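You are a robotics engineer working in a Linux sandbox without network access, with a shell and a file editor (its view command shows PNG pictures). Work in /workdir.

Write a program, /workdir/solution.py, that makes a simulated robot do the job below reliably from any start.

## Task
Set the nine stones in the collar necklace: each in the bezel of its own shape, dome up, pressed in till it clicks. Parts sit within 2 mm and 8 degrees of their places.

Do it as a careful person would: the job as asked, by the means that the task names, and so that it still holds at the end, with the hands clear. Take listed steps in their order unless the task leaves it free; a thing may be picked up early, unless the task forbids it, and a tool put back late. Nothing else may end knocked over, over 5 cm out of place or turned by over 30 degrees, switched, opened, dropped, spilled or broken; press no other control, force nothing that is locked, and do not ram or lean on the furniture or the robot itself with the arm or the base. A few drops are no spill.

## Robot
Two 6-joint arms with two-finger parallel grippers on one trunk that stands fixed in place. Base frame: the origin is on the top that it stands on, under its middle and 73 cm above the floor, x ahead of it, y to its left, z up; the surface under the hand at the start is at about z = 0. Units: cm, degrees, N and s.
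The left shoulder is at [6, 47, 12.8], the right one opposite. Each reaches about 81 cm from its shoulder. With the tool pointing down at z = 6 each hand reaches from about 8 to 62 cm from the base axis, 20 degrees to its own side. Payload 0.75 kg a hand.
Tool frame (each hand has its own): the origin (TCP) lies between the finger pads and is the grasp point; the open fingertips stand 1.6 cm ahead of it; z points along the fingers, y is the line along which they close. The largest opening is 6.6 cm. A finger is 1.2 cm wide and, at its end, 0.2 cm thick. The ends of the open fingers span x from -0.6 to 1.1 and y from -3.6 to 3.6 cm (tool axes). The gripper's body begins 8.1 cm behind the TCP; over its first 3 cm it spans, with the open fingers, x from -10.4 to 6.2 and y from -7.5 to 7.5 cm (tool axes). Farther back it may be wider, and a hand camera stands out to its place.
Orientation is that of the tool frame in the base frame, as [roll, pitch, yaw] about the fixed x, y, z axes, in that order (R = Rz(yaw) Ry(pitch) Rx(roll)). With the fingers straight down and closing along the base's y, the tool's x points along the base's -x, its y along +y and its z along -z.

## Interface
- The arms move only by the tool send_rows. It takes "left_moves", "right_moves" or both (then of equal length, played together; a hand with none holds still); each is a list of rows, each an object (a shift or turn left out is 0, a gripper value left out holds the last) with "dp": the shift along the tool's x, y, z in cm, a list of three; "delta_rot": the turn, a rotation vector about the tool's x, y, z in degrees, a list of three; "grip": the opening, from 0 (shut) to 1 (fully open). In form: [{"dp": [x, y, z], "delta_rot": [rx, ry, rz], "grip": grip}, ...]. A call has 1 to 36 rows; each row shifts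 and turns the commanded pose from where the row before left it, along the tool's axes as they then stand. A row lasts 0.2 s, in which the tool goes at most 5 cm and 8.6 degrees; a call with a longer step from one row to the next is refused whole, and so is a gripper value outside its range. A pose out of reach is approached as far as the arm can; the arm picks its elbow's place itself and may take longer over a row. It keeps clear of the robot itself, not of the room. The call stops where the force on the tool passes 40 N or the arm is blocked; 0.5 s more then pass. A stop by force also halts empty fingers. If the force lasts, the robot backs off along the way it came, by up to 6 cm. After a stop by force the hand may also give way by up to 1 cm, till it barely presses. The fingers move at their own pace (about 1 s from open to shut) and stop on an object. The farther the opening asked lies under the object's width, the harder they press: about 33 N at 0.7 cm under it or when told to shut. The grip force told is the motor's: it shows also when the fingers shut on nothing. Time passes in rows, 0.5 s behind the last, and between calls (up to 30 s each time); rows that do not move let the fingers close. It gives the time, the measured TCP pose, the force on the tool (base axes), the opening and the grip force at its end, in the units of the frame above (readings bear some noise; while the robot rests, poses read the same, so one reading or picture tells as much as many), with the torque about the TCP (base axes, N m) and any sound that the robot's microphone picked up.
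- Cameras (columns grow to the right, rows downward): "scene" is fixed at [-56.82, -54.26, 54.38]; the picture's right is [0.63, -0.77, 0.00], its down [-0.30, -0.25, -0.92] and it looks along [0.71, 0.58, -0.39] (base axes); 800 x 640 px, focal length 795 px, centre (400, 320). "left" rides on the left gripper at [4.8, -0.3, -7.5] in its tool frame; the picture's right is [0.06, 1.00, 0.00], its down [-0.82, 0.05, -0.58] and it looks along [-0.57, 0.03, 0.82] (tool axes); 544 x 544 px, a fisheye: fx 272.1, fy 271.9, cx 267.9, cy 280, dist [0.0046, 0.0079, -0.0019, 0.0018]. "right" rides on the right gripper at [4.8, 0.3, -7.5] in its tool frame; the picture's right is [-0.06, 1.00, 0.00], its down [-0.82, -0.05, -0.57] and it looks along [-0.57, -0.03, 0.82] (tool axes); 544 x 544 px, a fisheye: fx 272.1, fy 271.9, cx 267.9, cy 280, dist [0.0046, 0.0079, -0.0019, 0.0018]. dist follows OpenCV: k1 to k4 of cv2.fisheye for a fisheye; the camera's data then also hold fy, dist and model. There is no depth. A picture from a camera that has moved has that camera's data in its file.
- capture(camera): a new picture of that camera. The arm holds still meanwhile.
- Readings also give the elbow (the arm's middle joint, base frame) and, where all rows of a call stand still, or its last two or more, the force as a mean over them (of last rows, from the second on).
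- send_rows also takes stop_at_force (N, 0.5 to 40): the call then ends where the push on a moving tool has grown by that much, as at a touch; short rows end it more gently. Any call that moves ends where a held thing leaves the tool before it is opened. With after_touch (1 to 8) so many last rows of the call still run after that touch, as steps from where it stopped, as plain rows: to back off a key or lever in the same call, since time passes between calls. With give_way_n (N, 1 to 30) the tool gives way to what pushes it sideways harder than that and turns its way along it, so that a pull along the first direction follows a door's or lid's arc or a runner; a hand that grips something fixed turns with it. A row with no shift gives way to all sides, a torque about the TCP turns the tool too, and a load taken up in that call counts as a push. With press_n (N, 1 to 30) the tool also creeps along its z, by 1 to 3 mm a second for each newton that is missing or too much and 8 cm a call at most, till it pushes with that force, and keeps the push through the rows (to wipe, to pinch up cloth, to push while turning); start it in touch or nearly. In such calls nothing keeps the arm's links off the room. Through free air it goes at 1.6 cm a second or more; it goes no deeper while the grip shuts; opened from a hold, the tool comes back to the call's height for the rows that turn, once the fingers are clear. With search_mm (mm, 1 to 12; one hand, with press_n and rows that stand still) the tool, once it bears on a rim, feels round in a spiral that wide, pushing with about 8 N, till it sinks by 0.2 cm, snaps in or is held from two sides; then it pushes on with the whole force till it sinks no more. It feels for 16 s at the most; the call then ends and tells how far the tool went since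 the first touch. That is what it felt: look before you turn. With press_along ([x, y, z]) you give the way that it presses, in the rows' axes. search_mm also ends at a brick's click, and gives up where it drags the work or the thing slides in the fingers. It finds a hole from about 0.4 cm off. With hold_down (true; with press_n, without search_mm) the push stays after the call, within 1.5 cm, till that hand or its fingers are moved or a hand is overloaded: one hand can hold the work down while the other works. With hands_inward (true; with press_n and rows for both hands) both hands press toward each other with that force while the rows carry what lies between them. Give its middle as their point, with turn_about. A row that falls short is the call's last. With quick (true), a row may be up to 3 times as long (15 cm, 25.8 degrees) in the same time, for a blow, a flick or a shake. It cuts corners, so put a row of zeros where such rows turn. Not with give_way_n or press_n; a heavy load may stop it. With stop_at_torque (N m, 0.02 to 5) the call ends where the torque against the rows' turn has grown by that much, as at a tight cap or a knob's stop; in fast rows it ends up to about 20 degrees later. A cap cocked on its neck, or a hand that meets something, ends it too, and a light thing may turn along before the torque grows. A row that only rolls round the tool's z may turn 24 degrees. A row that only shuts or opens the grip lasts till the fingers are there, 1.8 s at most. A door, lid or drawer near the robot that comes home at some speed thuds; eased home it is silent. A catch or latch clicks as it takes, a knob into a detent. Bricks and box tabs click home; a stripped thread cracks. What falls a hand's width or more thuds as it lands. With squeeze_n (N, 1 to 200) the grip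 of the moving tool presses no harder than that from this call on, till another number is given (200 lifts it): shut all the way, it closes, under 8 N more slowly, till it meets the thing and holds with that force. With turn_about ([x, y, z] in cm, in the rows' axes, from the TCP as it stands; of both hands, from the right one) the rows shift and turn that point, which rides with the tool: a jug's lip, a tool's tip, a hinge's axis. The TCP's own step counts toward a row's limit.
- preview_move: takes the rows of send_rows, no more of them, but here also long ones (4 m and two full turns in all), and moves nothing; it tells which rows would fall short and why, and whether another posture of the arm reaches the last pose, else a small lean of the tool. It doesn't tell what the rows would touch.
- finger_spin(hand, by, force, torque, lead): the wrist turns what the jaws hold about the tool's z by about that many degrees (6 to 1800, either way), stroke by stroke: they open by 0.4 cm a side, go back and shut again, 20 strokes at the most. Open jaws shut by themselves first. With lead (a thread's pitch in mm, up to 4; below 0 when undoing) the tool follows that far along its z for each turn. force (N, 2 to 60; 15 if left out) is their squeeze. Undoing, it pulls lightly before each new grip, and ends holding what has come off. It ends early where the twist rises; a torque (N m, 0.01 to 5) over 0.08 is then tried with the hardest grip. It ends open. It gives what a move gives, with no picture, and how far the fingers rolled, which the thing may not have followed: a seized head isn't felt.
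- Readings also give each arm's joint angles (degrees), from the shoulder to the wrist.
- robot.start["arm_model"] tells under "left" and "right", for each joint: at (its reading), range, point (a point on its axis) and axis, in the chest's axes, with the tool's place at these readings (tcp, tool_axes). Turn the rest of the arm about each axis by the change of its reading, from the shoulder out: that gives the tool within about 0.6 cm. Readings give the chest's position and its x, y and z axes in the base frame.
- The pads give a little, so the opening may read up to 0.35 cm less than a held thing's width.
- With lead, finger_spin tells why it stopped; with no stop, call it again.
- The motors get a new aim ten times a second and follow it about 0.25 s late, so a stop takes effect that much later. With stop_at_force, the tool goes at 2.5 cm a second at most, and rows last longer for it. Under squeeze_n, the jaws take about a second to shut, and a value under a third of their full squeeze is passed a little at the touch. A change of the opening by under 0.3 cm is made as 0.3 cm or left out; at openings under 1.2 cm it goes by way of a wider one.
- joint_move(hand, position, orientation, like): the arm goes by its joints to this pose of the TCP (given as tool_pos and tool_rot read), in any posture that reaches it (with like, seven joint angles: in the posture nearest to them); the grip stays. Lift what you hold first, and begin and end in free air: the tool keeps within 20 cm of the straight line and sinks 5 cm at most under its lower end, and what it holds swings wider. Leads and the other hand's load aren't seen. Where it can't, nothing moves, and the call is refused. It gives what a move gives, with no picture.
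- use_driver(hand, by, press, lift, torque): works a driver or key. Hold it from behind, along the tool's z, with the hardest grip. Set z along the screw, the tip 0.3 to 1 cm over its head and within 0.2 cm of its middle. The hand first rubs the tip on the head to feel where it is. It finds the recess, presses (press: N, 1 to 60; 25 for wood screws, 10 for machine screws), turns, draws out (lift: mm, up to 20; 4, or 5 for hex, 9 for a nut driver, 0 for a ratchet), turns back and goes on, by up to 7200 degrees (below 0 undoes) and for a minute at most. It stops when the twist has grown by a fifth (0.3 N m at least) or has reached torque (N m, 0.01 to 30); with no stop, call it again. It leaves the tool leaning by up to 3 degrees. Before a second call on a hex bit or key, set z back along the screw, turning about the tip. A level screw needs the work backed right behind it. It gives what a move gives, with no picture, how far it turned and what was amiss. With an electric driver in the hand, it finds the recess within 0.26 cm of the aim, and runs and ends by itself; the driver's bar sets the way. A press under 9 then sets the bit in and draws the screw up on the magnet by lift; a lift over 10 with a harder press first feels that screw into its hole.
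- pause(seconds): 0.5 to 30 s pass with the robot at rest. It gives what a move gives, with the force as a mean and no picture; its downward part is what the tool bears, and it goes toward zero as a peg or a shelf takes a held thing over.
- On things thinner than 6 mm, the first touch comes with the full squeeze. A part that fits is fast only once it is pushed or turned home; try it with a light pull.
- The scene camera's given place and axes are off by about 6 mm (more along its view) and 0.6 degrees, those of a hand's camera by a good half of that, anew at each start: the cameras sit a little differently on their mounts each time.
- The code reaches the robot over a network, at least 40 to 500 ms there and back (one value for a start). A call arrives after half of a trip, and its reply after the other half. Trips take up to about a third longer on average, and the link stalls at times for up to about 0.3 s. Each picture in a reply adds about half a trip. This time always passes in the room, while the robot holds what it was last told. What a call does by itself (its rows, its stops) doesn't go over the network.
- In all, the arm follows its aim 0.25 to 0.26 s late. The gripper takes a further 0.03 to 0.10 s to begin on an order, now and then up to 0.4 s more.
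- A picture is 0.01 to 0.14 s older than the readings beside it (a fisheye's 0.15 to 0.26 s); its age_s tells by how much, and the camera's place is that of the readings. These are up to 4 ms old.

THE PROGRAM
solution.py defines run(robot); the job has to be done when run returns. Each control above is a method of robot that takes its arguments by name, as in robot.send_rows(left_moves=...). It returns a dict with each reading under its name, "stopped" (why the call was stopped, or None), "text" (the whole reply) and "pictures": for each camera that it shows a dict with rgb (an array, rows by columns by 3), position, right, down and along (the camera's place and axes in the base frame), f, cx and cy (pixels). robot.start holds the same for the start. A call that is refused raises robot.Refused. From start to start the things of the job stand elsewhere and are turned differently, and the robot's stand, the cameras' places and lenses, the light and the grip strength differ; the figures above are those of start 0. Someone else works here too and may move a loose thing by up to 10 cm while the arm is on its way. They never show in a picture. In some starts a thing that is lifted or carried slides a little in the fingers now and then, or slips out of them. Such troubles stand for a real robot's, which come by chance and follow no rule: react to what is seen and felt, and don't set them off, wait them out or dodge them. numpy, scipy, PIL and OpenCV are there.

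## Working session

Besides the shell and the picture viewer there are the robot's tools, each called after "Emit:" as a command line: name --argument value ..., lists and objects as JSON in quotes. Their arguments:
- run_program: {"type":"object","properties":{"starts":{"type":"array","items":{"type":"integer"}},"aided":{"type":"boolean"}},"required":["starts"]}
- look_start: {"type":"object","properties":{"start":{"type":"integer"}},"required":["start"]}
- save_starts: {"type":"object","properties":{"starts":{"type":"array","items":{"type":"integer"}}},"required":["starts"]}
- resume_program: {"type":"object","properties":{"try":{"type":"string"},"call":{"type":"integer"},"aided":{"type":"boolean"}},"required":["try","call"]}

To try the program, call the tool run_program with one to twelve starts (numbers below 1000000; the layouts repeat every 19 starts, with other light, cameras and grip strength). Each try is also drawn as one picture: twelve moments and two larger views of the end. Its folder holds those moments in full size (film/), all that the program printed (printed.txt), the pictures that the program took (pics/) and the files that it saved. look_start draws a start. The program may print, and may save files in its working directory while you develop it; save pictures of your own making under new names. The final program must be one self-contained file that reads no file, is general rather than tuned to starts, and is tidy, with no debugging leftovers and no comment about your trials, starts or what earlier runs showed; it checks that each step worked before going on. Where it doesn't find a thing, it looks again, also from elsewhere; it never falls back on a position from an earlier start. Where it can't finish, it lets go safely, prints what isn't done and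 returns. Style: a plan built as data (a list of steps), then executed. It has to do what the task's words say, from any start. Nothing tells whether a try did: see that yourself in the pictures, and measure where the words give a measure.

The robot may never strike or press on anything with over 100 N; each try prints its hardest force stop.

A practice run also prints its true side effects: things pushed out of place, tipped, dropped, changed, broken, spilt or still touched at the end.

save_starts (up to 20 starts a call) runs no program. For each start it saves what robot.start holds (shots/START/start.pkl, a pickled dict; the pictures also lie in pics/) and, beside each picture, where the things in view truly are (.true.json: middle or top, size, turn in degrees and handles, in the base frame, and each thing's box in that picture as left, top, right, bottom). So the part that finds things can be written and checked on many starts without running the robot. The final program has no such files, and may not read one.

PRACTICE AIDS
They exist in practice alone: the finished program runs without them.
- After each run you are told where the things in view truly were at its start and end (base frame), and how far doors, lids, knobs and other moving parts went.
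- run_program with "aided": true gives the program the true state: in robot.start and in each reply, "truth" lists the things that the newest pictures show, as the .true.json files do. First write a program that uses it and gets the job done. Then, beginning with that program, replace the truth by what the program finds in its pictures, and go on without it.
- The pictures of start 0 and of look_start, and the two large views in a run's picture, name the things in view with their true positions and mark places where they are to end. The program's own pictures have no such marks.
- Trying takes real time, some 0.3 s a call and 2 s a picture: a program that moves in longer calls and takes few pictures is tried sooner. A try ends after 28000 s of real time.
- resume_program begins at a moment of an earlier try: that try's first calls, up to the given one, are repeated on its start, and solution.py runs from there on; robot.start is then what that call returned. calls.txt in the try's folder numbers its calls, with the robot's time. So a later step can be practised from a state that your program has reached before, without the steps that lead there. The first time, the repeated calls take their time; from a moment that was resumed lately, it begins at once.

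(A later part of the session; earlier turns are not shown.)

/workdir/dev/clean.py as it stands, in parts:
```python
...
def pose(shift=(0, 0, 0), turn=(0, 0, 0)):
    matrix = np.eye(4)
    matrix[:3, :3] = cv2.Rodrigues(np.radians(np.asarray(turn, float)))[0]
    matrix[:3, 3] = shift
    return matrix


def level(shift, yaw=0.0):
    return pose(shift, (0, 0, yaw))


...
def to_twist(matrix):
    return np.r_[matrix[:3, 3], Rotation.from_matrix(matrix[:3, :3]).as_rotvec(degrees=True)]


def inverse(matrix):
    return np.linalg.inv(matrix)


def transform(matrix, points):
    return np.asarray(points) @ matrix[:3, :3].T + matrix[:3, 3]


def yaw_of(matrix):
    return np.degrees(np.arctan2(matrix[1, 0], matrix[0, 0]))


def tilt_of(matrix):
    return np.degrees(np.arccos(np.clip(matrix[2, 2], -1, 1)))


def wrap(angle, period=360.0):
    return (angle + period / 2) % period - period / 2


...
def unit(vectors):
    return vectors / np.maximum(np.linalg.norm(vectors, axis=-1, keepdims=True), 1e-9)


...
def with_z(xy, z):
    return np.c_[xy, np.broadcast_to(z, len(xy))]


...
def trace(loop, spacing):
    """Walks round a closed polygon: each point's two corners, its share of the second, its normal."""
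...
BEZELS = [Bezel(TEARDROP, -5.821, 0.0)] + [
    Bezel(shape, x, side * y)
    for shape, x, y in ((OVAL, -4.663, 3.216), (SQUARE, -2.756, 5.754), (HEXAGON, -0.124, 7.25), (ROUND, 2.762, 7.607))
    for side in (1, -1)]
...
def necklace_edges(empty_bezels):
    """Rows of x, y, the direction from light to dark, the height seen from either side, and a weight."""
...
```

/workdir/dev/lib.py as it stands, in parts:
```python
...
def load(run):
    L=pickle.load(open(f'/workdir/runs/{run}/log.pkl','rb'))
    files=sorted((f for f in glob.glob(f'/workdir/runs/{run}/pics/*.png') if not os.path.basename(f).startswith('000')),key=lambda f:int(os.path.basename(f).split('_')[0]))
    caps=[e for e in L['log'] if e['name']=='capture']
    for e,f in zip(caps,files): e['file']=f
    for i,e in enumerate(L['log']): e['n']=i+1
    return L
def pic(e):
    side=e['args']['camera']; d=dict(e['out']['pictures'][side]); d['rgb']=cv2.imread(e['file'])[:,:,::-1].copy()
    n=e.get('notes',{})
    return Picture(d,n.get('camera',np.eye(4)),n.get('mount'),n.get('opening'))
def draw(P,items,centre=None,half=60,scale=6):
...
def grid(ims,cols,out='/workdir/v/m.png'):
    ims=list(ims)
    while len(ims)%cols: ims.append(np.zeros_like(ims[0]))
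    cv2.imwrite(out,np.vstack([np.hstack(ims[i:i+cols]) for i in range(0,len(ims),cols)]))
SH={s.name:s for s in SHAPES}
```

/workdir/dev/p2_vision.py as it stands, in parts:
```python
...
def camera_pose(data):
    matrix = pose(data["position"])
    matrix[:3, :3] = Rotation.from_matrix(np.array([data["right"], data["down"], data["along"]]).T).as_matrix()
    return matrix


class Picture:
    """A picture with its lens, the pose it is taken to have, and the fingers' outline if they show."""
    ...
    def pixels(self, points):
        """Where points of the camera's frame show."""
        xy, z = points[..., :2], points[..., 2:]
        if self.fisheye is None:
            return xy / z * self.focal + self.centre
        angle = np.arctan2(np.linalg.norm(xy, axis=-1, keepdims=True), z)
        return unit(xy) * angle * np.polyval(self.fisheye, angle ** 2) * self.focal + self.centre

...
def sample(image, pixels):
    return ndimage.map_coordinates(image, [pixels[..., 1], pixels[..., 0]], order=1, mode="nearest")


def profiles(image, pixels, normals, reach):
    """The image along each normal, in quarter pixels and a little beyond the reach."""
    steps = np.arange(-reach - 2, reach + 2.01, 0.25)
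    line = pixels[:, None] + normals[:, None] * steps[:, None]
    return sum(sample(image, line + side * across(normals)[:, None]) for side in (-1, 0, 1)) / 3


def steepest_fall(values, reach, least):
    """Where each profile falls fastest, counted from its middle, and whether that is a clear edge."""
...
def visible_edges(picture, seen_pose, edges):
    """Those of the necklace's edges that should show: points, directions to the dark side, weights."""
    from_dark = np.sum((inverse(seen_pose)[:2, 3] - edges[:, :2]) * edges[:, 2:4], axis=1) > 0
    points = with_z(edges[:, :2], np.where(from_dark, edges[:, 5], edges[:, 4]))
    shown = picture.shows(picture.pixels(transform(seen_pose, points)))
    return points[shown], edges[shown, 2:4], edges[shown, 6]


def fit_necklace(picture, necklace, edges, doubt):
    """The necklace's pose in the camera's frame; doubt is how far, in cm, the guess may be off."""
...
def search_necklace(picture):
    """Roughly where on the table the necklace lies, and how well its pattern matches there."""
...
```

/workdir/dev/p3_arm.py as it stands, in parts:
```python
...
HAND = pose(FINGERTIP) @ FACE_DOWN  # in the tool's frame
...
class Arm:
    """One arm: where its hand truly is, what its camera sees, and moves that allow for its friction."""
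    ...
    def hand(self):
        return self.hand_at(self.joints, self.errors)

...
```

View /workdir/v/m.png

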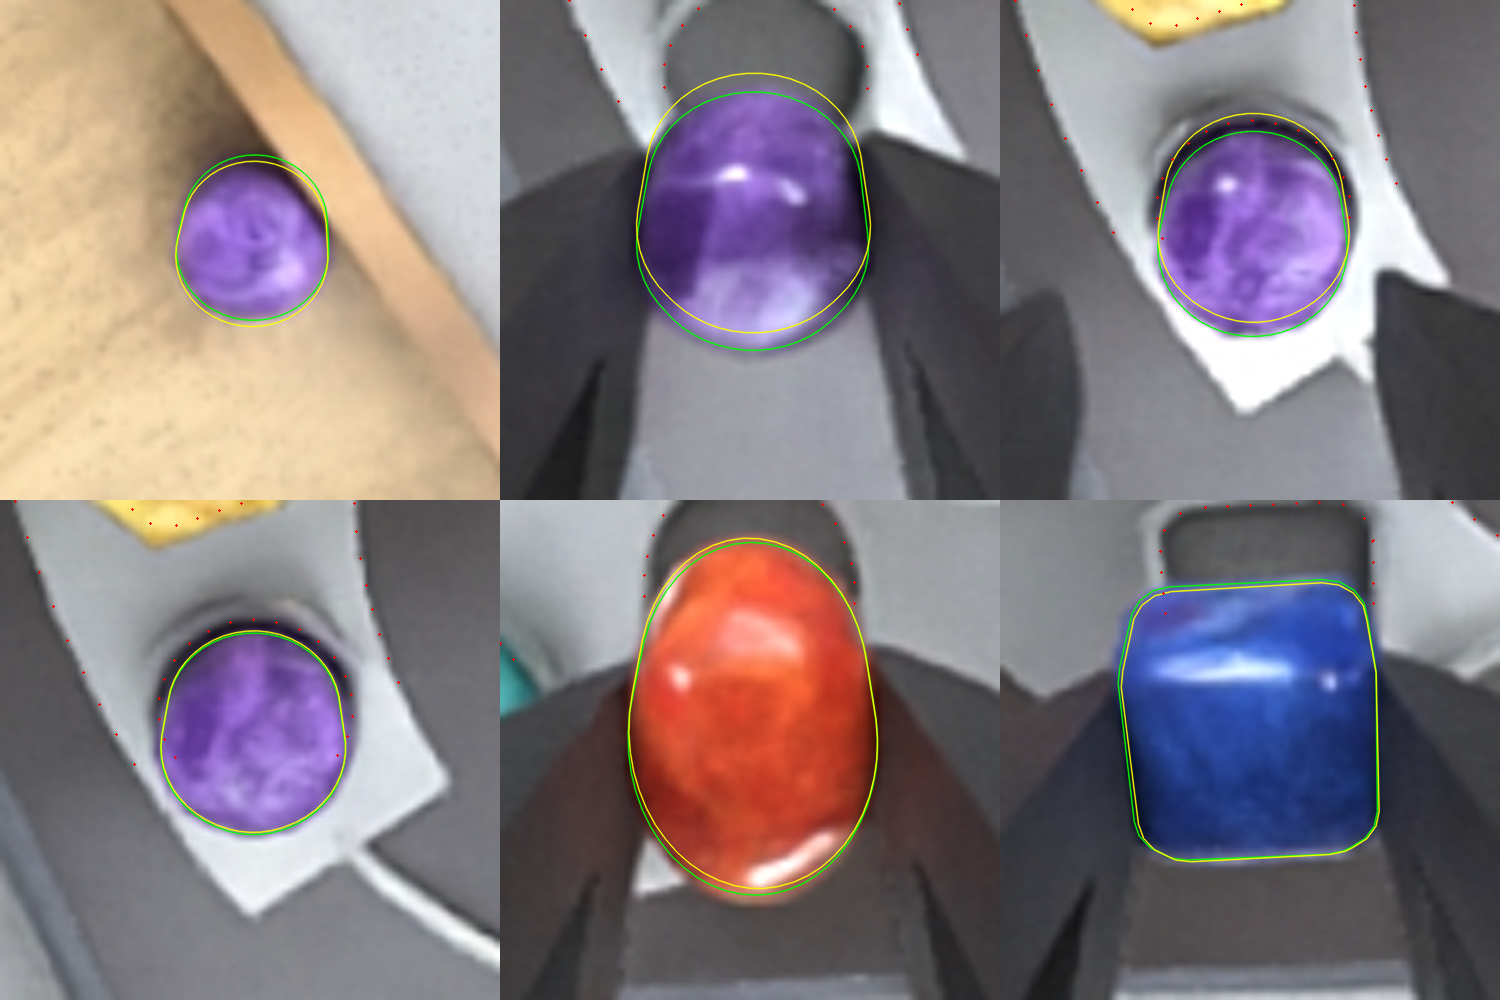

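```bash
cd /workdir/dev; cat > a.py <<'E'
from lib import *
for run in sys.argv[1:]:
    L=load(run); print(run)
    C=[t for t in L['start']['truth'] if 'collar' in t['name']][0]['centre']
    N=None; last=None
    for e in L['log']:
        n=e.get('notes',{})
        if n.get('necklace') is not None: N=n['necklace']
        if e['name']=='send_rows' and n.get('touching') and e['tag']=='lower_in': last=(n['hand'][:3,3]-n['target'][:3,3],e['out'][n['side']+'_wrist_force'][2],yaw_of(n['hand']))
        if e['name']=='capture' and e['tag']=='check_seat':
            f=e['fits'][0]; off=to_twist(inverse(f[1])@f[2]); w=inverse(N)@n['camera']@f[1]
            ts=[t for t in e['out']['truth'] if f[0] in t['name']]
            t=min(ts,key=lambda t:np.linalg.norm(np.array(t['centre'][:2])-C[:2]-w[:2,3]))
            print(e['n'],f[0][:3],'m %.2f'%f[3],'off',off,'true off',np.array(t['centre'])-[C[0],C[1],3.4]-[*w[:2,3],0],'tilt',t['tilt'],'| touch',last[0],last[1],'%.0f'%last[2])
E
python3 a.py 013_start0 013_start2 013_start8
```

```text
013_start0
40 tea m 0.91 off [ 0.08  0.01  0.05 -0.19 -1.49  0.08] true off [0.02 0.01 0.  ] tilt 0 | touch [0.02 0.02 0.31] 8.5 -180
70 ova m 0.87 off [-0.06 -0.    0.03 -0.59  1.73  0.35] true off [-0.02 -0.    0.  ] tilt 0 | touch [-0.03  0.04  0.14] 11.1 1
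103 squ m 0.89 off [-0.   -0.05  0.05 -0.27  1.26 -0.15] true off [0.04 0.05 0.  ] tilt 0 | touch [ 0.06 -0.05  0.26] 12.7 90
137 hex m 0.98 off [ 0.08 -0.01  0.09 -0.56  0.81 -0.49] true off [0.06 0.03 0.  ] tilt 0 | touch [0.08 0.   0.26] 13.3 149
163 rou m 0.95 off [ 0.19 -0.06 -0.04 -0.25 -3.14 -0.  ] true off [ 0.08 -0.01  0.  ] tilt 0 | touch [ 0.19 -0.06  0.1 ] 2.5 164
255 ova m 0.97 off [-0.08  0.02  0.03 -0.43  1.46  0.87] true off [-0.03 -0.03  0.  ] tilt 0 | touch [-0.06  0.02  0.25] 5.1 -1
289 squ m 0.99 off [-0.03  0.1   0.   -0.01 -0.49 -0.48] true off [-0.09  0.01  0.  ] tilt 0 | touch [-0.01  0.05  0.2 ] 6.0 -91
317 hex m 0.94 off [ 0.08  0.02  0.04  0.21 -0.1   0.5 ] true off [ 0.02 -0.06  0.  ] tilt 0 | touch [ 0.07 -0.    0.24] 7.1 -149
395 rou m 0.96 off [ 0.15  0.08 -0.05  1.25 -3.46 -0.  ] true off [-0.09  0.01  0.  ] tilt 0 | touch [-0.03  0.02  0.33] 6.7 -166
013_start2
37 tea m 0.97 off [ 0.06  0.04  0.03  0.56 -0.82 -0.36] true off [0.01 0.03 0.  ] tilt 0 | touch [0.03 0.02 0.31] 6.4 179
67 ova m 0.96 off [-0.12  0.01 -0.01  0.08  1.46  0.35] true off [-0.03 -0.01  0.  ] tilt 0 | touch [-0.14  0.02  0.16] 6.4 -2
115 squ m 0.92 off [ 0.02 -0.11  0.02 -2.15 -1.06 -0.96] true off [-0.08  0.03  0.  ] tilt 0 | touch [ 0.06 -0.03  0.27] 7.7 87
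141 hex m 0.97 off [ 0.08  0.    0.11  1.09  0.74 -0.5 ] true off [0.04 0.03 0.  ] tilt 0 | touch [ 0.07 -0.02  0.25] 9.7 148
167 rou m 0.85 off [ 0.2  -0.03 -0.06  0.03 -3.27 -0.  ] true off [0.07 0.1  0.  ] tilt 0 | touch [ 0.15 -0.03  0.12] 6.2 162
251 ova m 0.97 off [-0.08 -0.    0.03  0.67  1.47 -1.36] true off [-0.06  0.    0.  ] tilt 0 | touch [-0.04 -0.02  0.25] 7.4 0
292 squ m 0.88 off [-0.06  0.06  0.05 -0.17  1.37 -0.68] true off [-0.1  -0.09  0.  ] tilt 0 | touch [-0.06  0.03  0.39] 11.3 -93
334 hex m 0.82 off [ 0.08  0.04  0.1   0.72  0.26 -0.16] true off [ 0.01 -0.02  0.  ] tilt 0 | touch [0.07 0.03 0.36] 12.1 -153
360 rou m 0.83 off [ 0.14  0.04 -0.04  0.92 -2.75 -0.  ] true off [-0.07 -0.01  0.  ] tilt 0 | touch [0.13 0.04 0.19] 9.1 -168
013_start8
54 squ m 0.97 off [-0.08  0.02  0.01  1.09  1.44  0.17] true off [-0.06  0.03  0.  ] tilt 0 | touch [-0.14  0.01  0.18] 7.3 3
102 hex m 0.96 off [ 0.06 -0.01  0.07  0.23  0.17 -0.24] true off [0.01 0.05 0.  ] tilt 0 | touch [ 0.05 -0.02  0.33] 9.0 151
145 rou m 0.88 off [ 0.13 -0.06 -0.07 -0.3  -2.83  0.  ] true off [-0.01  0.08  0.  ] tilt 0 | touch [ 0.13 -0.04  0.18] 6.8 165
220 ova m 0.94 off [-0.09 -0.04  0.04  0.09  1.21  0.87] true off [ 0.02 -0.01  0.  ] tilt 0 | touch [-0.16 -0.07  0.22] 9.2 1
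245 ova m 0.92 off [-0.03 -0.07  0.02 -0.27  1.82  0.77] true off [ 0.05 -0.06  0.  ] tilt 0 | touch [-0.08 -0.09  0.2 ] 5.3 5
311 hex m 0.96 off [ 0.02  0.09  0.04  2.55 -0.22  0.16] true off [0.02 0.02 0.  ] tilt 0 | touch [-0.03  0.02  0.29] 8.1 -89
345 rou m 0.85 off [ 0.16  0.07 -0.05  0.7  -5.2   0.  ] true off [ 0.04 -0.03  0.  ] tilt 0 | touch [0.12 0.06 0.1 ] 5.9 -164
463 tea m 1.00 off [-0.05 -0.02  0.13 -0.43  2.9   0.48] true off [0.02 0.04 0.  ] tilt 0 | touch [-0.05 -0.06  0.26] 6.7 2
```

```bash
cd /workdir/dev; cat > b.py <<'E'
from lib import *
ims=[]
for run,ns in (('013_start0',(11,)),('013_start2',(11,)),('013_start8',(4,))):
  L=load(run)
  for n in ns:
    e=L['log'][n-1]; side=e['args']['camera']; d=dict(e['out']['pictures'][side]); d['rgb']=cv2.imread(e['file'])[:,:,::-1].copy()
    P=Picture(d,camera_pose(d))
    fit=fit_necklace(P,search_necklace(P)[1],necklace_edges(BEZELS),1.2); print(fit.match,fit.points)
    pts,_,_=visible_edges(P,fit.pose,necklace_edges(BEZELS)); px=P.pixels(transform(fit.pose,pts))
    for b in ((8,6,4) if side=='right' else (7,5,3)):
        c=P.pixels(transform(fit.pose,[BEZELS[b].x,BEZELS[b].y,3]))
        ims.append(draw(P,[(px,(0,0,255),'pts')],c,25,9))
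grid(ims,3)
E
python3 b.py
```

```text
0.15263157894736842 190Traceback (most recent call last):
  File "/workdir/dev/b.py", line 6, in <module>
    e=L['log'][n-1]; side=e['args']['camera']; d=dict(e['out']['pictures'][side]); d['rgb']=cv2.imread(e['file'])[:,:,::-1].copy()
                          ~~~~~~~~~^^^^^^^^^^
KeyError: 'camera'
```

View /workdir/v/m.png

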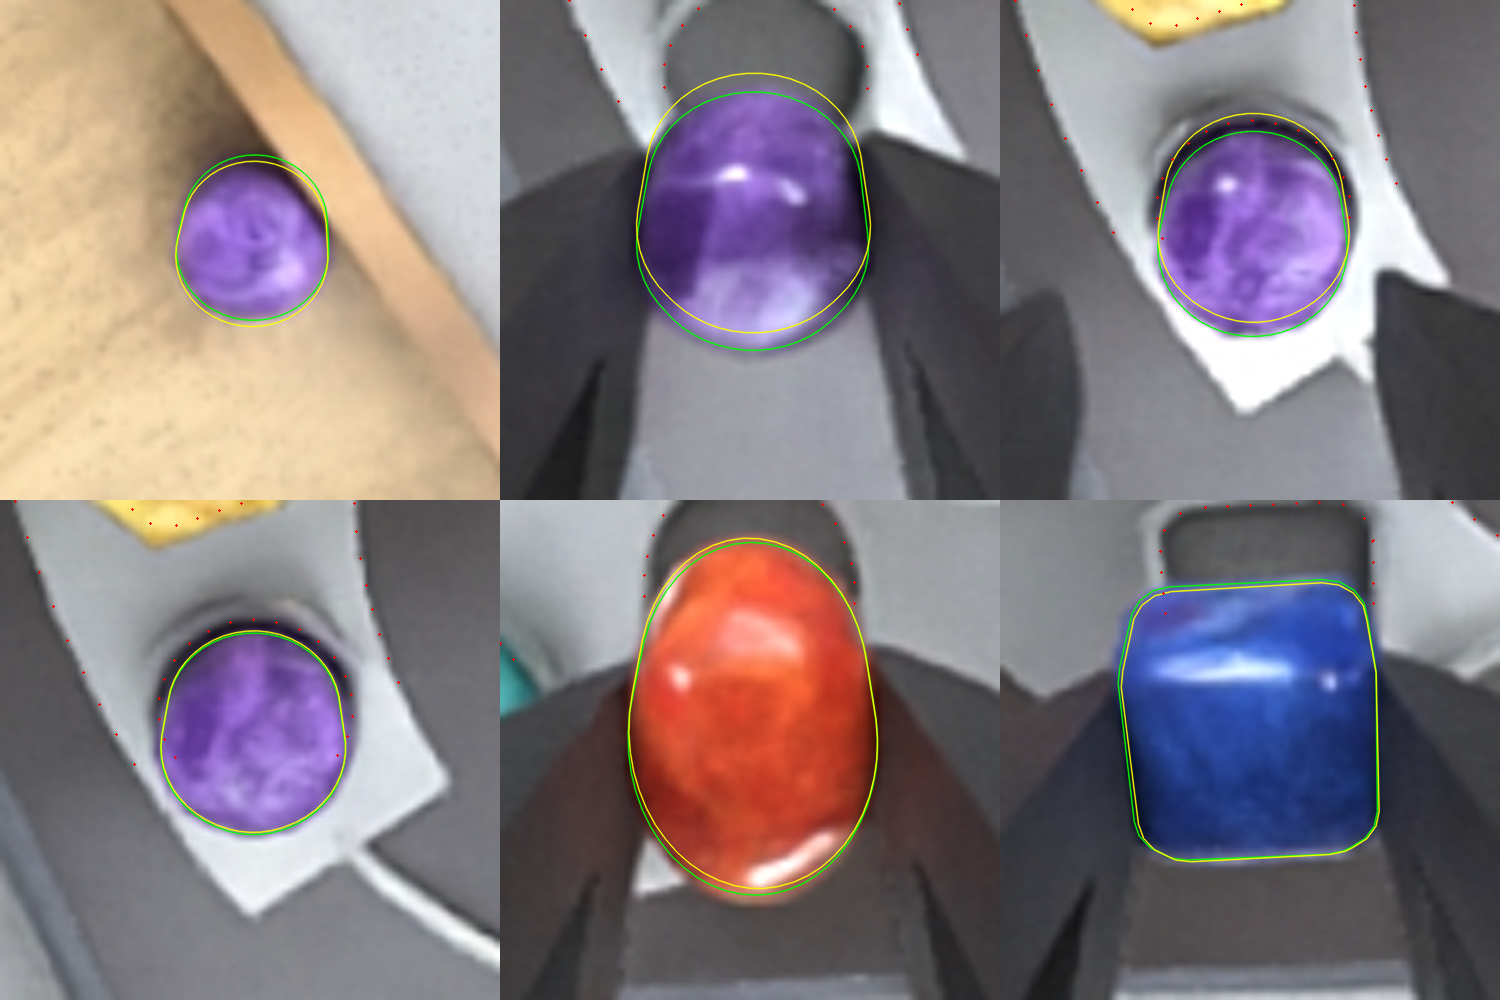

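```bash
cd /workdir/dev; cat > inhand.py <<'E'
from lib import *
R={}
for run in sys.argv[1:]:
    L=load(run)
    if 'truth' not in L['start']: continue
    C=np.array(([t for t in L['start']['truth'] if 'collar' in t['name']]+[dict(centre=[np.nan]*3)])[0]['centre'])
    for i,e in enumerate(L['log']):
        n=e.get('notes',{})
        if e['name']=='capture' and e['tag']=='carry' and n.get('held') is not None:
            cs=[t for t in e['out']['truth'] if 'collar' in t['name']]
            if cs: C=np.array(cs[0]['centre'])
            f=e['fits'][0]; N=n['necklace']
            nx=[x for x in L['log'][i+1:i+3] if 'target' in x.get('notes',{})]
            if not nx: continue
            S=inverse(N)@n['hand']@n['held']; mid=transform(S,[0,0,.7])
            G=inverse(N)@n['camera']@f[1]; gm=transform(G,[0,0,.7])
            t=min((t for t in e['out']['truth'] if f[0] in t['name']),key=lambda t:np.linalg.norm(np.array(t['centre'])-[C[0],C[1],0]-mid))
            tr=np.array(t['centre'])-[C[0],C[1],0]; H=(inverse(N)@n['hand'])[:3,:3]
            err=H.T@(mid-tr); g=H.T@(gm-tr)
            R.setdefault(f[0],[]).append(np.r_[err,g,t['tilt'],tilt_of(S),f[3]])
for k,v in R.items():
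    print(k); print(np.array(v))
a=np.vstack([np.array(v) for v in R.values()]); print('mean',a.mean(0),'std',a.std(0))
E
python3 inhand.py 013_start0 013_start2 013_start8
```

```text
teardrop
[[ 0.03  0.16  0.1   0.15  0.16 -0.08  1.    2.    0.9 ]
 [ 0.03  0.02  0.14 -0.01  0.04  0.13  1.    1.69  0.96]
 [ 0.02  0.01  0.1  -0.13 -0.    0.05  1.    1.33  0.98]
 [ 0.07  0.    0.18  0.04  0.01  0.19  1.    1.05  0.94]
 [-0.05 -0.1   0.13 -0.09 -0.08 -0.08  0.    0.58  0.86]
 [-0.14  0.07  0.12 -0.1   0.06  0.15  1.    1.76  0.87]]
oval
[[-0.13 -0.03 -0.   -0.13 -0.05 -0.05  1.    1.2   0.66]
 [-0.09  0.02  0.06 -0.03  0.06  0.05  1.    0.57  0.76]
 [-0.11 -0.   -0.05  0.11  0.01 -0.11  1.    0.87  0.7 ]
 [-0.01 -0.08  0.11 -0.09 -0.07  0.11  1.    0.23  0.77]
 [-0.12 -0.02  0.03  0.09  0.   -0.03  1.    0.24  0.73]
 [-0.1  -0.03 -0.03  0.03  0.03 -0.03  0.    0.64  0.59]]
square
[[-0.06 -0.04  0.12 -0.12 -0.02  0.01  1.    0.74  0.73]
 [-0.11  0.03  0.06 -0.04  0.04  0.07  0.    0.54  0.76]
 [-0.11 -0.05  0.09 -0.09 -0.02  0.2   0.    0.32  0.65]
 [-0.07 -0.01  0.   -0.02  0.02  0.1   1.    8.19  0.65]
 [-0.2   0.06 -0.06 -0.19  0.06 -0.02  9.    0.23  0.71]
 [-0.17  0.06 -0.03 -0.18  0.05 -0.06  9.    0.38  0.74]
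 [-0.06 -0.02 -0.07  0.01 -0.05 -0.09  0.    1.48  0.73]]
hexagonal
[[-0.07  0.    0.11 -0.03  0.01 -0.03  0.    1.32  0.75]
 [-0.11  0.09  0.11 -0.12  0.13 -0.02  1.    0.97  0.81]
 [-0.08  0.05  0.15 -0.03  0.04  0.03  0.    1.27  0.7 ]
 [-0.13  0.01  0.06 -0.24  0.05 -0.13  1.    1.28  0.69]
 [-0.13 -0.03  0.13 -0.16 -0.02  0.07  2.    0.69  0.65]
 [-0.02  0.01  0.19 -0.03  0.02  0.14  2.    0.04  0.74]
 [-0.02  0.03  0.13  0.06  0.07 -0.08  0.    1.07  0.75]
 [-0.05  0.04  0.18 -0.08  0.03  0.14  2.    0.4   0.77]
 [-0.08 -0.01  0.12 -0.09 -0.02  0.13  2.    0.28  0.77]
 [-0.07  0.04  0.15 -0.11  0.04  0.01  0.    0.88  0.78]]
round
[[-0.26  0.1  -0.14 -0.09  0.1  -0.13  0.    0.28  0.67]
 [-0.18 -0.03 -0.14 -0.04  0.02 -0.13  1.    0.81  0.82]
 [-0.23 -0.02 -0.06 -0.25 -0.01 -0.09  0.    0.47  0.84]
 [-0.19  0.   -0.12 -0.08 -0.01 -0.1   0.    0.26  0.79]
 [-0.13 -0.05 -0.05 -0.12 -0.03 -0.1   0.    1.1   0.74]
 [-0.21  0.05 -0.18 -0.04 -0.   -0.21  0.    0.55  0.69]
 [-0.19 -0.03 -0.03 -0.22 -0.03 -0.    1.    0.66  0.58]]
mean [-0.1   0.01  0.04 -0.07  0.02  0.    1.17  1.01  0.76] std [0.08 0.05 0.1  0.09 0.05 0.1  2.01 1.31 0.09]
```

```bash
cd /workdir/dev; cat > a.py <<'E'
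from lib import *
R={}; ims=[]
for run in sys.argv[1:]:
    L=load(run)
    C=np.array([t for t in L['start']['truth'] if 'collar' in t['name']][0]['centre'])
    for i,e in enumerate(L['log']):
        n=e.get('notes',{})
        if e['name']=='capture' and e['tag']=='carry' and n.get('held') is not None:
            f=e['fits'][0]; N=n['necklace']; sh=SH[f[0]]; P=pic(e)
            fit=fit_necklace(P,N,necklace_edges([BEZELS[j] for j in n['empty']]),0)
            S=inverse(fit.pose)@f[2]; mid=transform(S,[0,0,.7])
            t=min((t for t in e['out']['truth'] if f[0] in t['name']),key=lambda t:np.linalg.norm(np.array(t['centre'])-[C[0],C[1],0]-mid))
            if t['tilt']>2: continue
            T=level(np.array(t['centre'])-[C[0],C[1],.7],yaw_of(S)); seen=fit.pose@T
            corners=P.pixels(transform(seen,sh.mesh)); hull=cv2.convexHull(np.float32(corners),returnPoints=False)[:,0]
            first,second,share,normals=trace(corners[hull],1.0)
            px=corners[hull[first]]*(1-share)+corners[hull[second]]*share
            col=np.stack([profiles(p,px,normals,7) for p in P.chroma],-1); inner=[np.median(sample(p,(px+px.mean(0))/2)) for p in P.chroma]
            off,found=steepest_fall(np.sum(col*unit(inner-col[:,-1])[:,None],-1),7,2.5)
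            ang=np.degrees(np.arctan2(normals[:,0],-normals[:,1]))
            R.setdefault(f[0],[]).append([np.median(off[found&(abs(wrap(ang-a))<25)]) for a in (0,45,90,135,180,225,270,315)])
            if len(R[f[0]])<=2: ims.append(draw(P,[(corners,(0,255,0),'hull')],corners.mean(0),50,4))
for k,v in R.items(): print(k,np.nanmean(v,0),'+-',np.nanstd(v,0))
grid(ims,4)
E
python3 a.py 013_start0 013_start2 013_start8 2>/dev/null
```

```text
teardrop [-0.77 -0.56 -0.04  1.65  2.44  1.52  0.06 -0.75] +- [1.4  1.53 1.51 1.3  1.34 1.55 1.27 1.39]
oval [-1.42 -0.47  0.24  1.57  1.75  0.71 -1.9  -1.86] +- [0.49 0.72 0.74 1.57 2.23 0.38 0.52 0.38]
square [-2.12 -1.43  0.12  1.82  2.7   0.64 -1.34 -2.31] +- [1.18 1.09 0.99 1.19 1.4  1.27 1.   1.09]
hexagonal [-3.09 -2.8  -1.24  3.61  3.9   4.08  0.29 -2.4 ] +- [0.94 0.63 0.91 0.56 0.67 0.51 0.93 0.74]
round [-3.3  -2.84 -2.15  2.07  3.26  1.89 -1.4  -2.98] +- [0.83 1.27 1.89 1.25 0.84 1.39 1.09 0.54]
```

View /workdir/v/m.png

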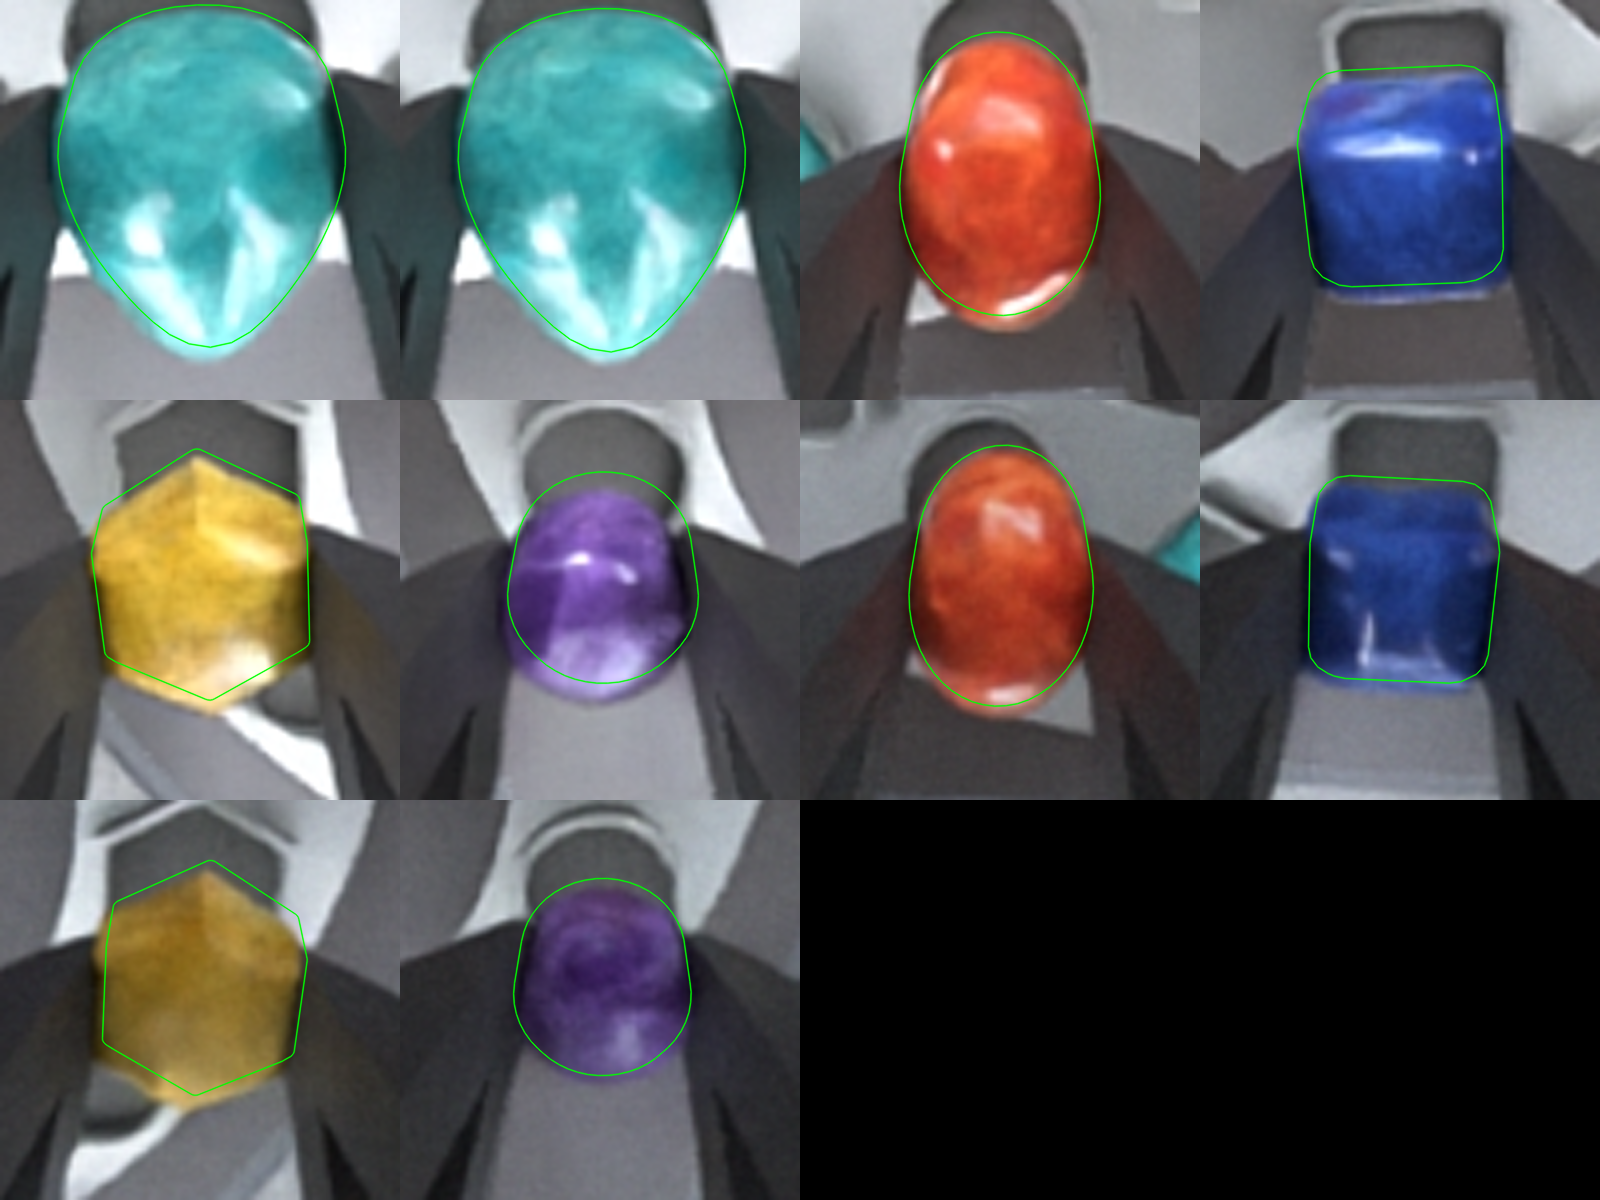

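```bash
cd /workdir/dev; cat > collect.py <<'E'
from lib import *
D=[]
for run in sys.argv[1:]:
    L=load(run)
    cs=[t for t in L['start']['truth'] if 'collar' in t['name']]
    if not cs: continue
    C=np.array(cs[0]['centre']); N=None; empty=list(range(9))
    Ns=[e['notes']['necklace'] for e in L['log'] if e.get('notes',{}).get('necklace') is not None]; N=Ns[0]
    for i,e in enumerate(L['log']):
        n=e.get('notes',{})
        if e['name']=='capture' and 'camera' in n and 'fits' in e and e['tag'] in ('carry','pick_up'):
            f=e['fits'][0]; sh=SH[f[0]]; P=pic(e)
            fit=fit_necklace(P,N,necklace_edges([BEZELS[j] for j in empty]),0)
            ok=fit.match>.8 and fit.points>100
            cam=inverse(fit.pose) if ok and e['tag']=='carry' else inverse(N)@P.camera
            S=cam@f[2]; mid=transform(S,[0,0,.7])
            t=min((t for t in e['out']['truth'] if f[0] in t['name']),key=lambda t:np.linalg.norm(np.array(t['centre'])-[C[0],C[1],0]-mid))
            if t['tilt']<=2 and not (e['tag']=='pick_up' and t['centre'][2]>3.2):
                T=level(np.array(t['centre'])-[C[0],C[1],.7],yaw_of(S))
                corners=P.pixels(transform(f[2],sh.mesh)); hull=cv2.convexHull(np.float32(corners),returnPoints=False)[:,0]
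                first,second,share,normals=trace(corners[hull],2.0)
                px=corners[hull[first]]*(1-share)+corners[hull[second]]*share
                col=np.stack([profiles(p,px,normals,3) for p in P.chroma],-1); inner=[np.median(sample(p,(px+px.mean(0))/2)) for p in P.chroma]
                off,found=steepest_fall(np.sum(col*unit(inner-col[:,-1])[:,None],-1),3,2.5)
                if e['tag']=='carry': found&=abs(normals[:,0])<0.8
                P.rgb=P.grey=P.chroma=None
                D.append(dict(shape=f[0],tag=e['tag'],cam=cam,T=T,px=(px+normals*off[:,None])[found],nrm=normals[found],P=P.__dict__))
        if 'empty' in n: empty=n['empty']
pickle.dump(D,open('mesh.pkl','wb')); print(len(D))
E
python3 collect.py 013_start0 013_start2 013_start8
cat > fitmesh.py <<'E'
from lib import *
D=pickle.load(open('mesh.pkl','rb'))
names=list(SH)
for d in D:
    P=Picture.__new__(Picture); P.__dict__.update(d['P']); d['Pic']=P
def mesh(sh,p,k):
    dz,inset,ch,wall,table,ex=p[:6]; seen=sh.outline+p[6+k]*unit(sh.outline)
    rings=[with_z(seen-inset*unit(sh.outline),0),with_z(seen,ch)]
    for a in np.radians([0,15,30,45,60,89]):
        rings.append(with_z(seen*(table+(1-table)*np.cos(a)**ex),wall+(1.4-wall)*np.sin(a)**ex))
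    return np.vstack(rings)+[0,0,dz]
def one(d,M,sig):
    seen=inverse(d['cam'])@d['T']; P=d['Pic']
    c=P.pixels(transform(seen,M)); r=(d['px']*d['nrm']).sum(1)-(c@d['nrm'].T).max(0)
    c0=P.pixels(transform(seen,[[0,0,.7],[.01,0,.7],[0,.01,.7],[0,0,.71]])); J=d['nrm']@((c0[1:]-c0[0])/.01).T
    w=np.full(len(r),0.35); A=np.vstack([J*w[:,None],np.eye(3)/sig]); b=np.r_[np.clip(r,-6,6)*w,0,0,0]
    x=np.linalg.lstsq(A,b,rcond=None)[0]
    return b-A@x,x,(inverse(d['cam'])@d['T'])
def res(p,free,full=False):
    q=P0.copy(); q[free]=p
    Ms={n:mesh(SH[n],q,k) for k,n in enumerate(names)}
    o=[one(d,Ms[d['shape']],0.04 if d['tag']=='carry' else 0.1) for d in D]
    return o if full else np.concatenate([x[0] for x in o])
P0=np.r_[0,0,.15,.94,.505,1.43,[-.014]*5]
for free in ([6,7,8,9,10],[0,6,7,8,9,10],[1,3,6,7,8,9,10],[0,1,3,6,7,8,9,10],[0,1,2,3,4,5,6,7,8,9,10]):
    r=optimize.least_squares(res,P0[free]+.001,args=(free,),loss='soft_l1',f_scale=.5,diff_step=None,x_scale=.1,max_nfev=15)
    q=P0.copy(); q[free]=r.x; print(np.round(q,3).tolist(),'cost %.1f'%r.cost)
    o=res(r.x,free,True)
    for tag in ('carry','pick_up'):
        print('   ',tag,[ (n[:3],np.mean([ (d['cam'][:3,:3].T@d['T'][:3,:3]@x[1]) for d,x in zip(D,o) if d['tag']==tag and d['shape']==n],0).round(2).tolist()) for n in names])
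E
python3 fitmesh.py
```

```text
73
[0.0, 0.0, 0.15, 0.94, 0.505, 1.43, 0.003, -0.011, -0.037, -0.006, -0.036] cost 147.8
    carry [('tea', [0.0, 0.05, 0.01]), ('ova', [0.02, 0.06, 0.01]), ('squ', [0.01, 0.07, 0.01]), ('hex', [-0.01, 0.11, 0.02]), ('rou', [0.0, 0.1, 0.02])]
    pick_up [('tea', [-0.02, 0.04, 0.02]), ('ova', [0.02, 0.09, 0.03]), ('squ', [0.0, 0.08, 0.02]), ('hex', [-0.03, 0.07, 0.02]), ('rou', [-0.03, 0.12, 0.04])]
[0.246, 0.0, 0.15, 0.94, 0.505, 1.43, -0.027, -0.035, -0.059, -0.032, -0.055] cost 91.4
    carry [('tea', [0.0, -0.04, -0.0]), ('ova', [0.02, -0.03, -0.0]), ('squ', [0.01, -0.02, -0.0]), ('hex', [-0.01, 0.01, 0.0]), ('rou', [0.0, 0.01, 0.0])]
    pick_up [('tea', [-0.01, -0.01, 0.0]), ('ova', [0.02, 0.02, 0.01]), ('squ', [0.01, 0.01, 0.01]), ('hex', [-0.02, 0.0, -0.0]), ('rou', [-0.03, 0.06, 0.02])]
[0.0, 0.036, 0.15, 1.211, 0.505, 1.43, -0.042, -0.05, -0.075, -0.053, -0.068] cost 92.2
    carry [('tea', [0.0, -0.03, -0.0]), ('ova', [0.02, -0.01, -0.0]), ('squ', [0.01, 0.0, 0.0]), ('hex', [-0.01, 0.03, 0.01]), ('rou', [0.0, 0.03, 0.01])]
    pick_up [('tea', [-0.01, -0.01, 0.0]), ('ova', [0.02, 0.03, 0.01]), ('squ', [0.01, 0.02, 0.01]), ('hex', [-0.02, 0.01, 0.0]), ('rou', [-0.03, 0.06, 0.02])]
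[0.141, 0.022, 0.15, 1.078, 0.505, 1.43, -0.035, -0.042, -0.066, -0.042, -0.06] cost 86.5
    carry [('tea', [0.0, -0.04, -0.0]), ('ova', [0.02, -0.03, -0.0]), ('squ', [0.01, -0.02, -0.0]), ('hex', [-0.01, 0.02, 0.0]), ('rou', [0.0, 0.01, 0.0])]
    pick_up [('tea', [-0.01, -0.02, 0.0]), ('ova', [0.02, 0.02, 0.01]), ('squ', [0.02, 0.01, 0.0]), ('hex', [-0.02, -0.0, -0.0]), ('rou', [-0.03, 0.05, 0.02])]
[0.125, 0.072, 0.091, 0.968, 0.81, 1.637, -0.016, -0.03, -0.058, -0.037, -0.059] cost 82.9
    carry [('tea', [0.0, -0.02, 0.0]), ('ova', [0.02, -0.02, -0.0]), ('squ', [0.01, -0.02, -0.0]), ('hex', [-0.01, 0.01, 0.0]), ('rou', [0.0, 0.01, 0.0])]
    pick_up [('tea', [-0.01, 0.0, 0.01]), ('ova', [0.02, 0.04, 0.01]), ('squ', [0.01, 0.02, 0.01]), ('hex', [-0.02, 0.02, 0.0]), ('rou', [-0.03, 0.07, 0.02])]
```

```bash
cd /workdir/dev; python3 - <<'E'
from lib import *
L=load('013_start8')
print([t for t in L['start']['truth'] if 'stone' not in t['name']])
for e in L['log']:
    if e['name']=='capture' and e['n']>430: print(e['n'],e['tag'],[ (t['centre'],t['foot_top_z']) for t in e['out']['truth'] if 'tear' in t['name']])
E
cat p1_geometry.py p2_vision.py p3_arm.py > ../solution.py; cat >> ../solution.py <<'E'
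def run(robot):
    np.set_printoptions(precision=2,suppress=True,linewidth=250)
    a=Arm(robot,'left')
    aim=level((22,22,12),180)@inverse(HAND)
    o=robot.joint_move(hand='left',position=aim[:3,3].tolist(),orientation=Rotation.from_matrix(aim[:3,:3]).as_euler('xyz',degrees=True).tolist())
    print(o['text'])
    def pv(hand):
        t=to_twist(inverse(aim)@hand@inverse(HAND))
        return robot.preview_move(left_moves=[{'dp':t[:3].tolist(),'delta_rot':t[3:].tolist()}])
    for h in (level((13,34,5.8),21),level((24,20,5),180),level((13,34,1.3),180)):
        o=pv(h); print({k:v for k,v in o.items() if k!='pictures'})
    for p in ((13.4,34.1,1.3),(13.4,34.1,5.8),(15,33,1.3),(16,32,1.3),(6,30,0.4),(16.7,0,3.1),(14,0,2.7),(12,0,1.3),(9,5,0.4),(6,15,0.4)):
        print(p)
        for yaw in range(0,360,30):
            print('   ',yaw,pv(level(p,yaw))['text'][:230].replace('\n',' | '))
E
```

```text
[{'name': 'collar necklace', 'centre': [22.5, 9.5, 1.9], 'size': [21.6, 20.0, 2.1], 'yaw': -90.0, 'tilt': 0, 'foot_top_z': [0.9, 3.0]}, {'name': 'grey bead board', 'centre': [22.5, 9.5, 0.6], 'size': [54.0, 26.0, 1.2], 'yaw': -90.0, 'tilt': 0, 'foot_top_z': [0.0, 1.2]}]
431 carry [([14.9, 0.9, 5.6], [4.9, 6.3])]
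440 pick_up [([14.8, 1.0, 3.1], [2.4, 3.8])]
442 pick_up [([14.8, 1.0, 3.1], [2.4, 3.8])]
456 carry [([16.5, 10.0, 5.3], [4.6, 6.0])]
463 check_seat [([16.7, 9.5, 3.4], [2.7, 4.1])]
474 inspect [([16.7, 9.5, 3.3], [2.6, 4.0])]
```

Emit:
run_program --starts '[8]' --aided true

```text
start 8: the program ran to its end; ended at 10 s after 124 calls; force stops 0; side effects: none; picture: runs/014_start8/film.png
truly, at the start (base frame, cm): teardrop stone middle [22.5, -12.0, 1.6], turned -55.0 degrees; oval stone middle [20.9, 30.8, 1.6], turned 38.0 degrees; oval stone middle [17.4, -4.4, 1.6], turned -178.0 degrees; square stone middle [27.9, -10.3, 1.6], turned -65.0 degrees; square stone middle [13.4, 34.1, 1.6], turned -137.0 degrees; hexagonal stone middle [26.6, 24.5, 1.6], turned 174.0 degrees; hexagonal stone middle [28.1, -5.1, 1.6], turned -23.0 degrees; round stone middle [31.5, 24.0, 1.6], turned 13.0 degrees; round stone middle [15.0, -12.5, 1.6], turned -90.0 degrees; collar necklace middle [22.5, 9.5, 1.9], turned -90.0 degrees; grey bead board middle [22.5, 9.5, 0.6], turned -90.0 degrees
truly, at the end (base frame, cm): teardrop stone middle [22.5, -12.0, 1.6], turned -55.0 degrees; oval stone middle [20.9, 30.8, 1.6], turned 38.0 degrees; oval stone middle [17.4, -4.4, 1.6], turned -178.0 degrees; square stone middle [27.9, -10.3, 1.6], turned -65.0 degrees; square stone middle [13.4, 34.1, 1.6], turned -137.0 degrees; hexagonal stone middle [26.6, 24.5, 1.6], turned 174.0 degrees; hexagonal stone middle [28.1, -5.1, 1.6], turned -23.0 degrees; round stone middle [31.5, 24.0, 1.6], turned 13.0 degrees; round stone middle [15.0, -12.5, 1.6], turned -90.0 degrees; collar necklace middle [22.5, 9.5, 1.9], turned -90.0 degrees; grey bead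 board middle [22.5, 9.5, 0.6], turned -90.0 degrees
other posture of the arm reaches the last pose)
    30 left hand would fall short: row 1 (row 1: the arm would meet the robot's body; short by 2.1 cm and 13.0 degrees; no clear posture reaches the last pose from here; it does with the tool turned by [-14.0, 4.0, 0.0] degrees about the
    60 every row is in reach
    90 left hand would fall short: row 1 (row 1: the arm would meet the robot's body; short by 0.8 cm and 3.0 degrees; no clear posture reaches the last pose from here; it does with the tool turned by [0.0, 15.0, 0.0] degrees about the b
    120 left hand would fall short: row 1 (row 1: the arm would meet the robot's body; short by 0.6 cm and 1.0 degrees; no clear posture reaches the last pose from here; it does with the tool turned by [-7.0, 13.0, 0.0] degrees about the 
    150 left hand would fall short: row 1 (row 1: the arm would meet the robot's body; short by 0.3 cm and 0.0 degrees; no clear posture reaches the last pose from here; it does with the tool turned by [-13.0, 8.0, 0.0] degrees about the 
    180 every row is in reach
    210 every row is in reach
    240 every row is in reach
    270 every row is in reach
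    300 left hand would fall short: row 1 (row 1: joint 6 at its end (1 is at the shoulder); short by 5.2 cm and 25.0 degrees; no clear posture reaches the last pose from here; it does with the tool turned by [-14.0, 4.0, 0.0] degrees abo
    330 left hand would fall short: row 1 (row 1: joint 6 at its end (1 is at the shoulder); short by 8.6 cm and 52.0 degrees; no clear posture reaches the last pose from here; it does with the tool turned by [-13.0, 7.0, 0.0] degrees abo
(6, 15, 0.4)
    0 every row is in reach
    30 every row is in reach
    60 every row is in reach
    90 every row is in reach
    120 every row is in reach
    150 every row is in reach
    180 every row is in reach
    210 every row is in reach
    240 every row is in reach
    270 left hand would fall short: row 1 (row 1: joint 6 at its end (1 is at the shoulder); short by 0.7 cm and 3.0 degrees; no clear posture reaches the last pose from here; it does with the tool turned by [0.0, -15.0, 0.0] degrees abou
    300 left hand would fall short: row 1 (row 1: joint 6 at its end (1 is at the shoulder); short by 4.9 cm and 28.0 degrees; another posture of the arm reaches the last pose)
    330 left hand would fall short: row 1 (row 1: joint 6 at its end (1 is at the shoulder); short by 7.6 cm and 53.0 degrees; another posture of the arm reaches the last pose)
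```

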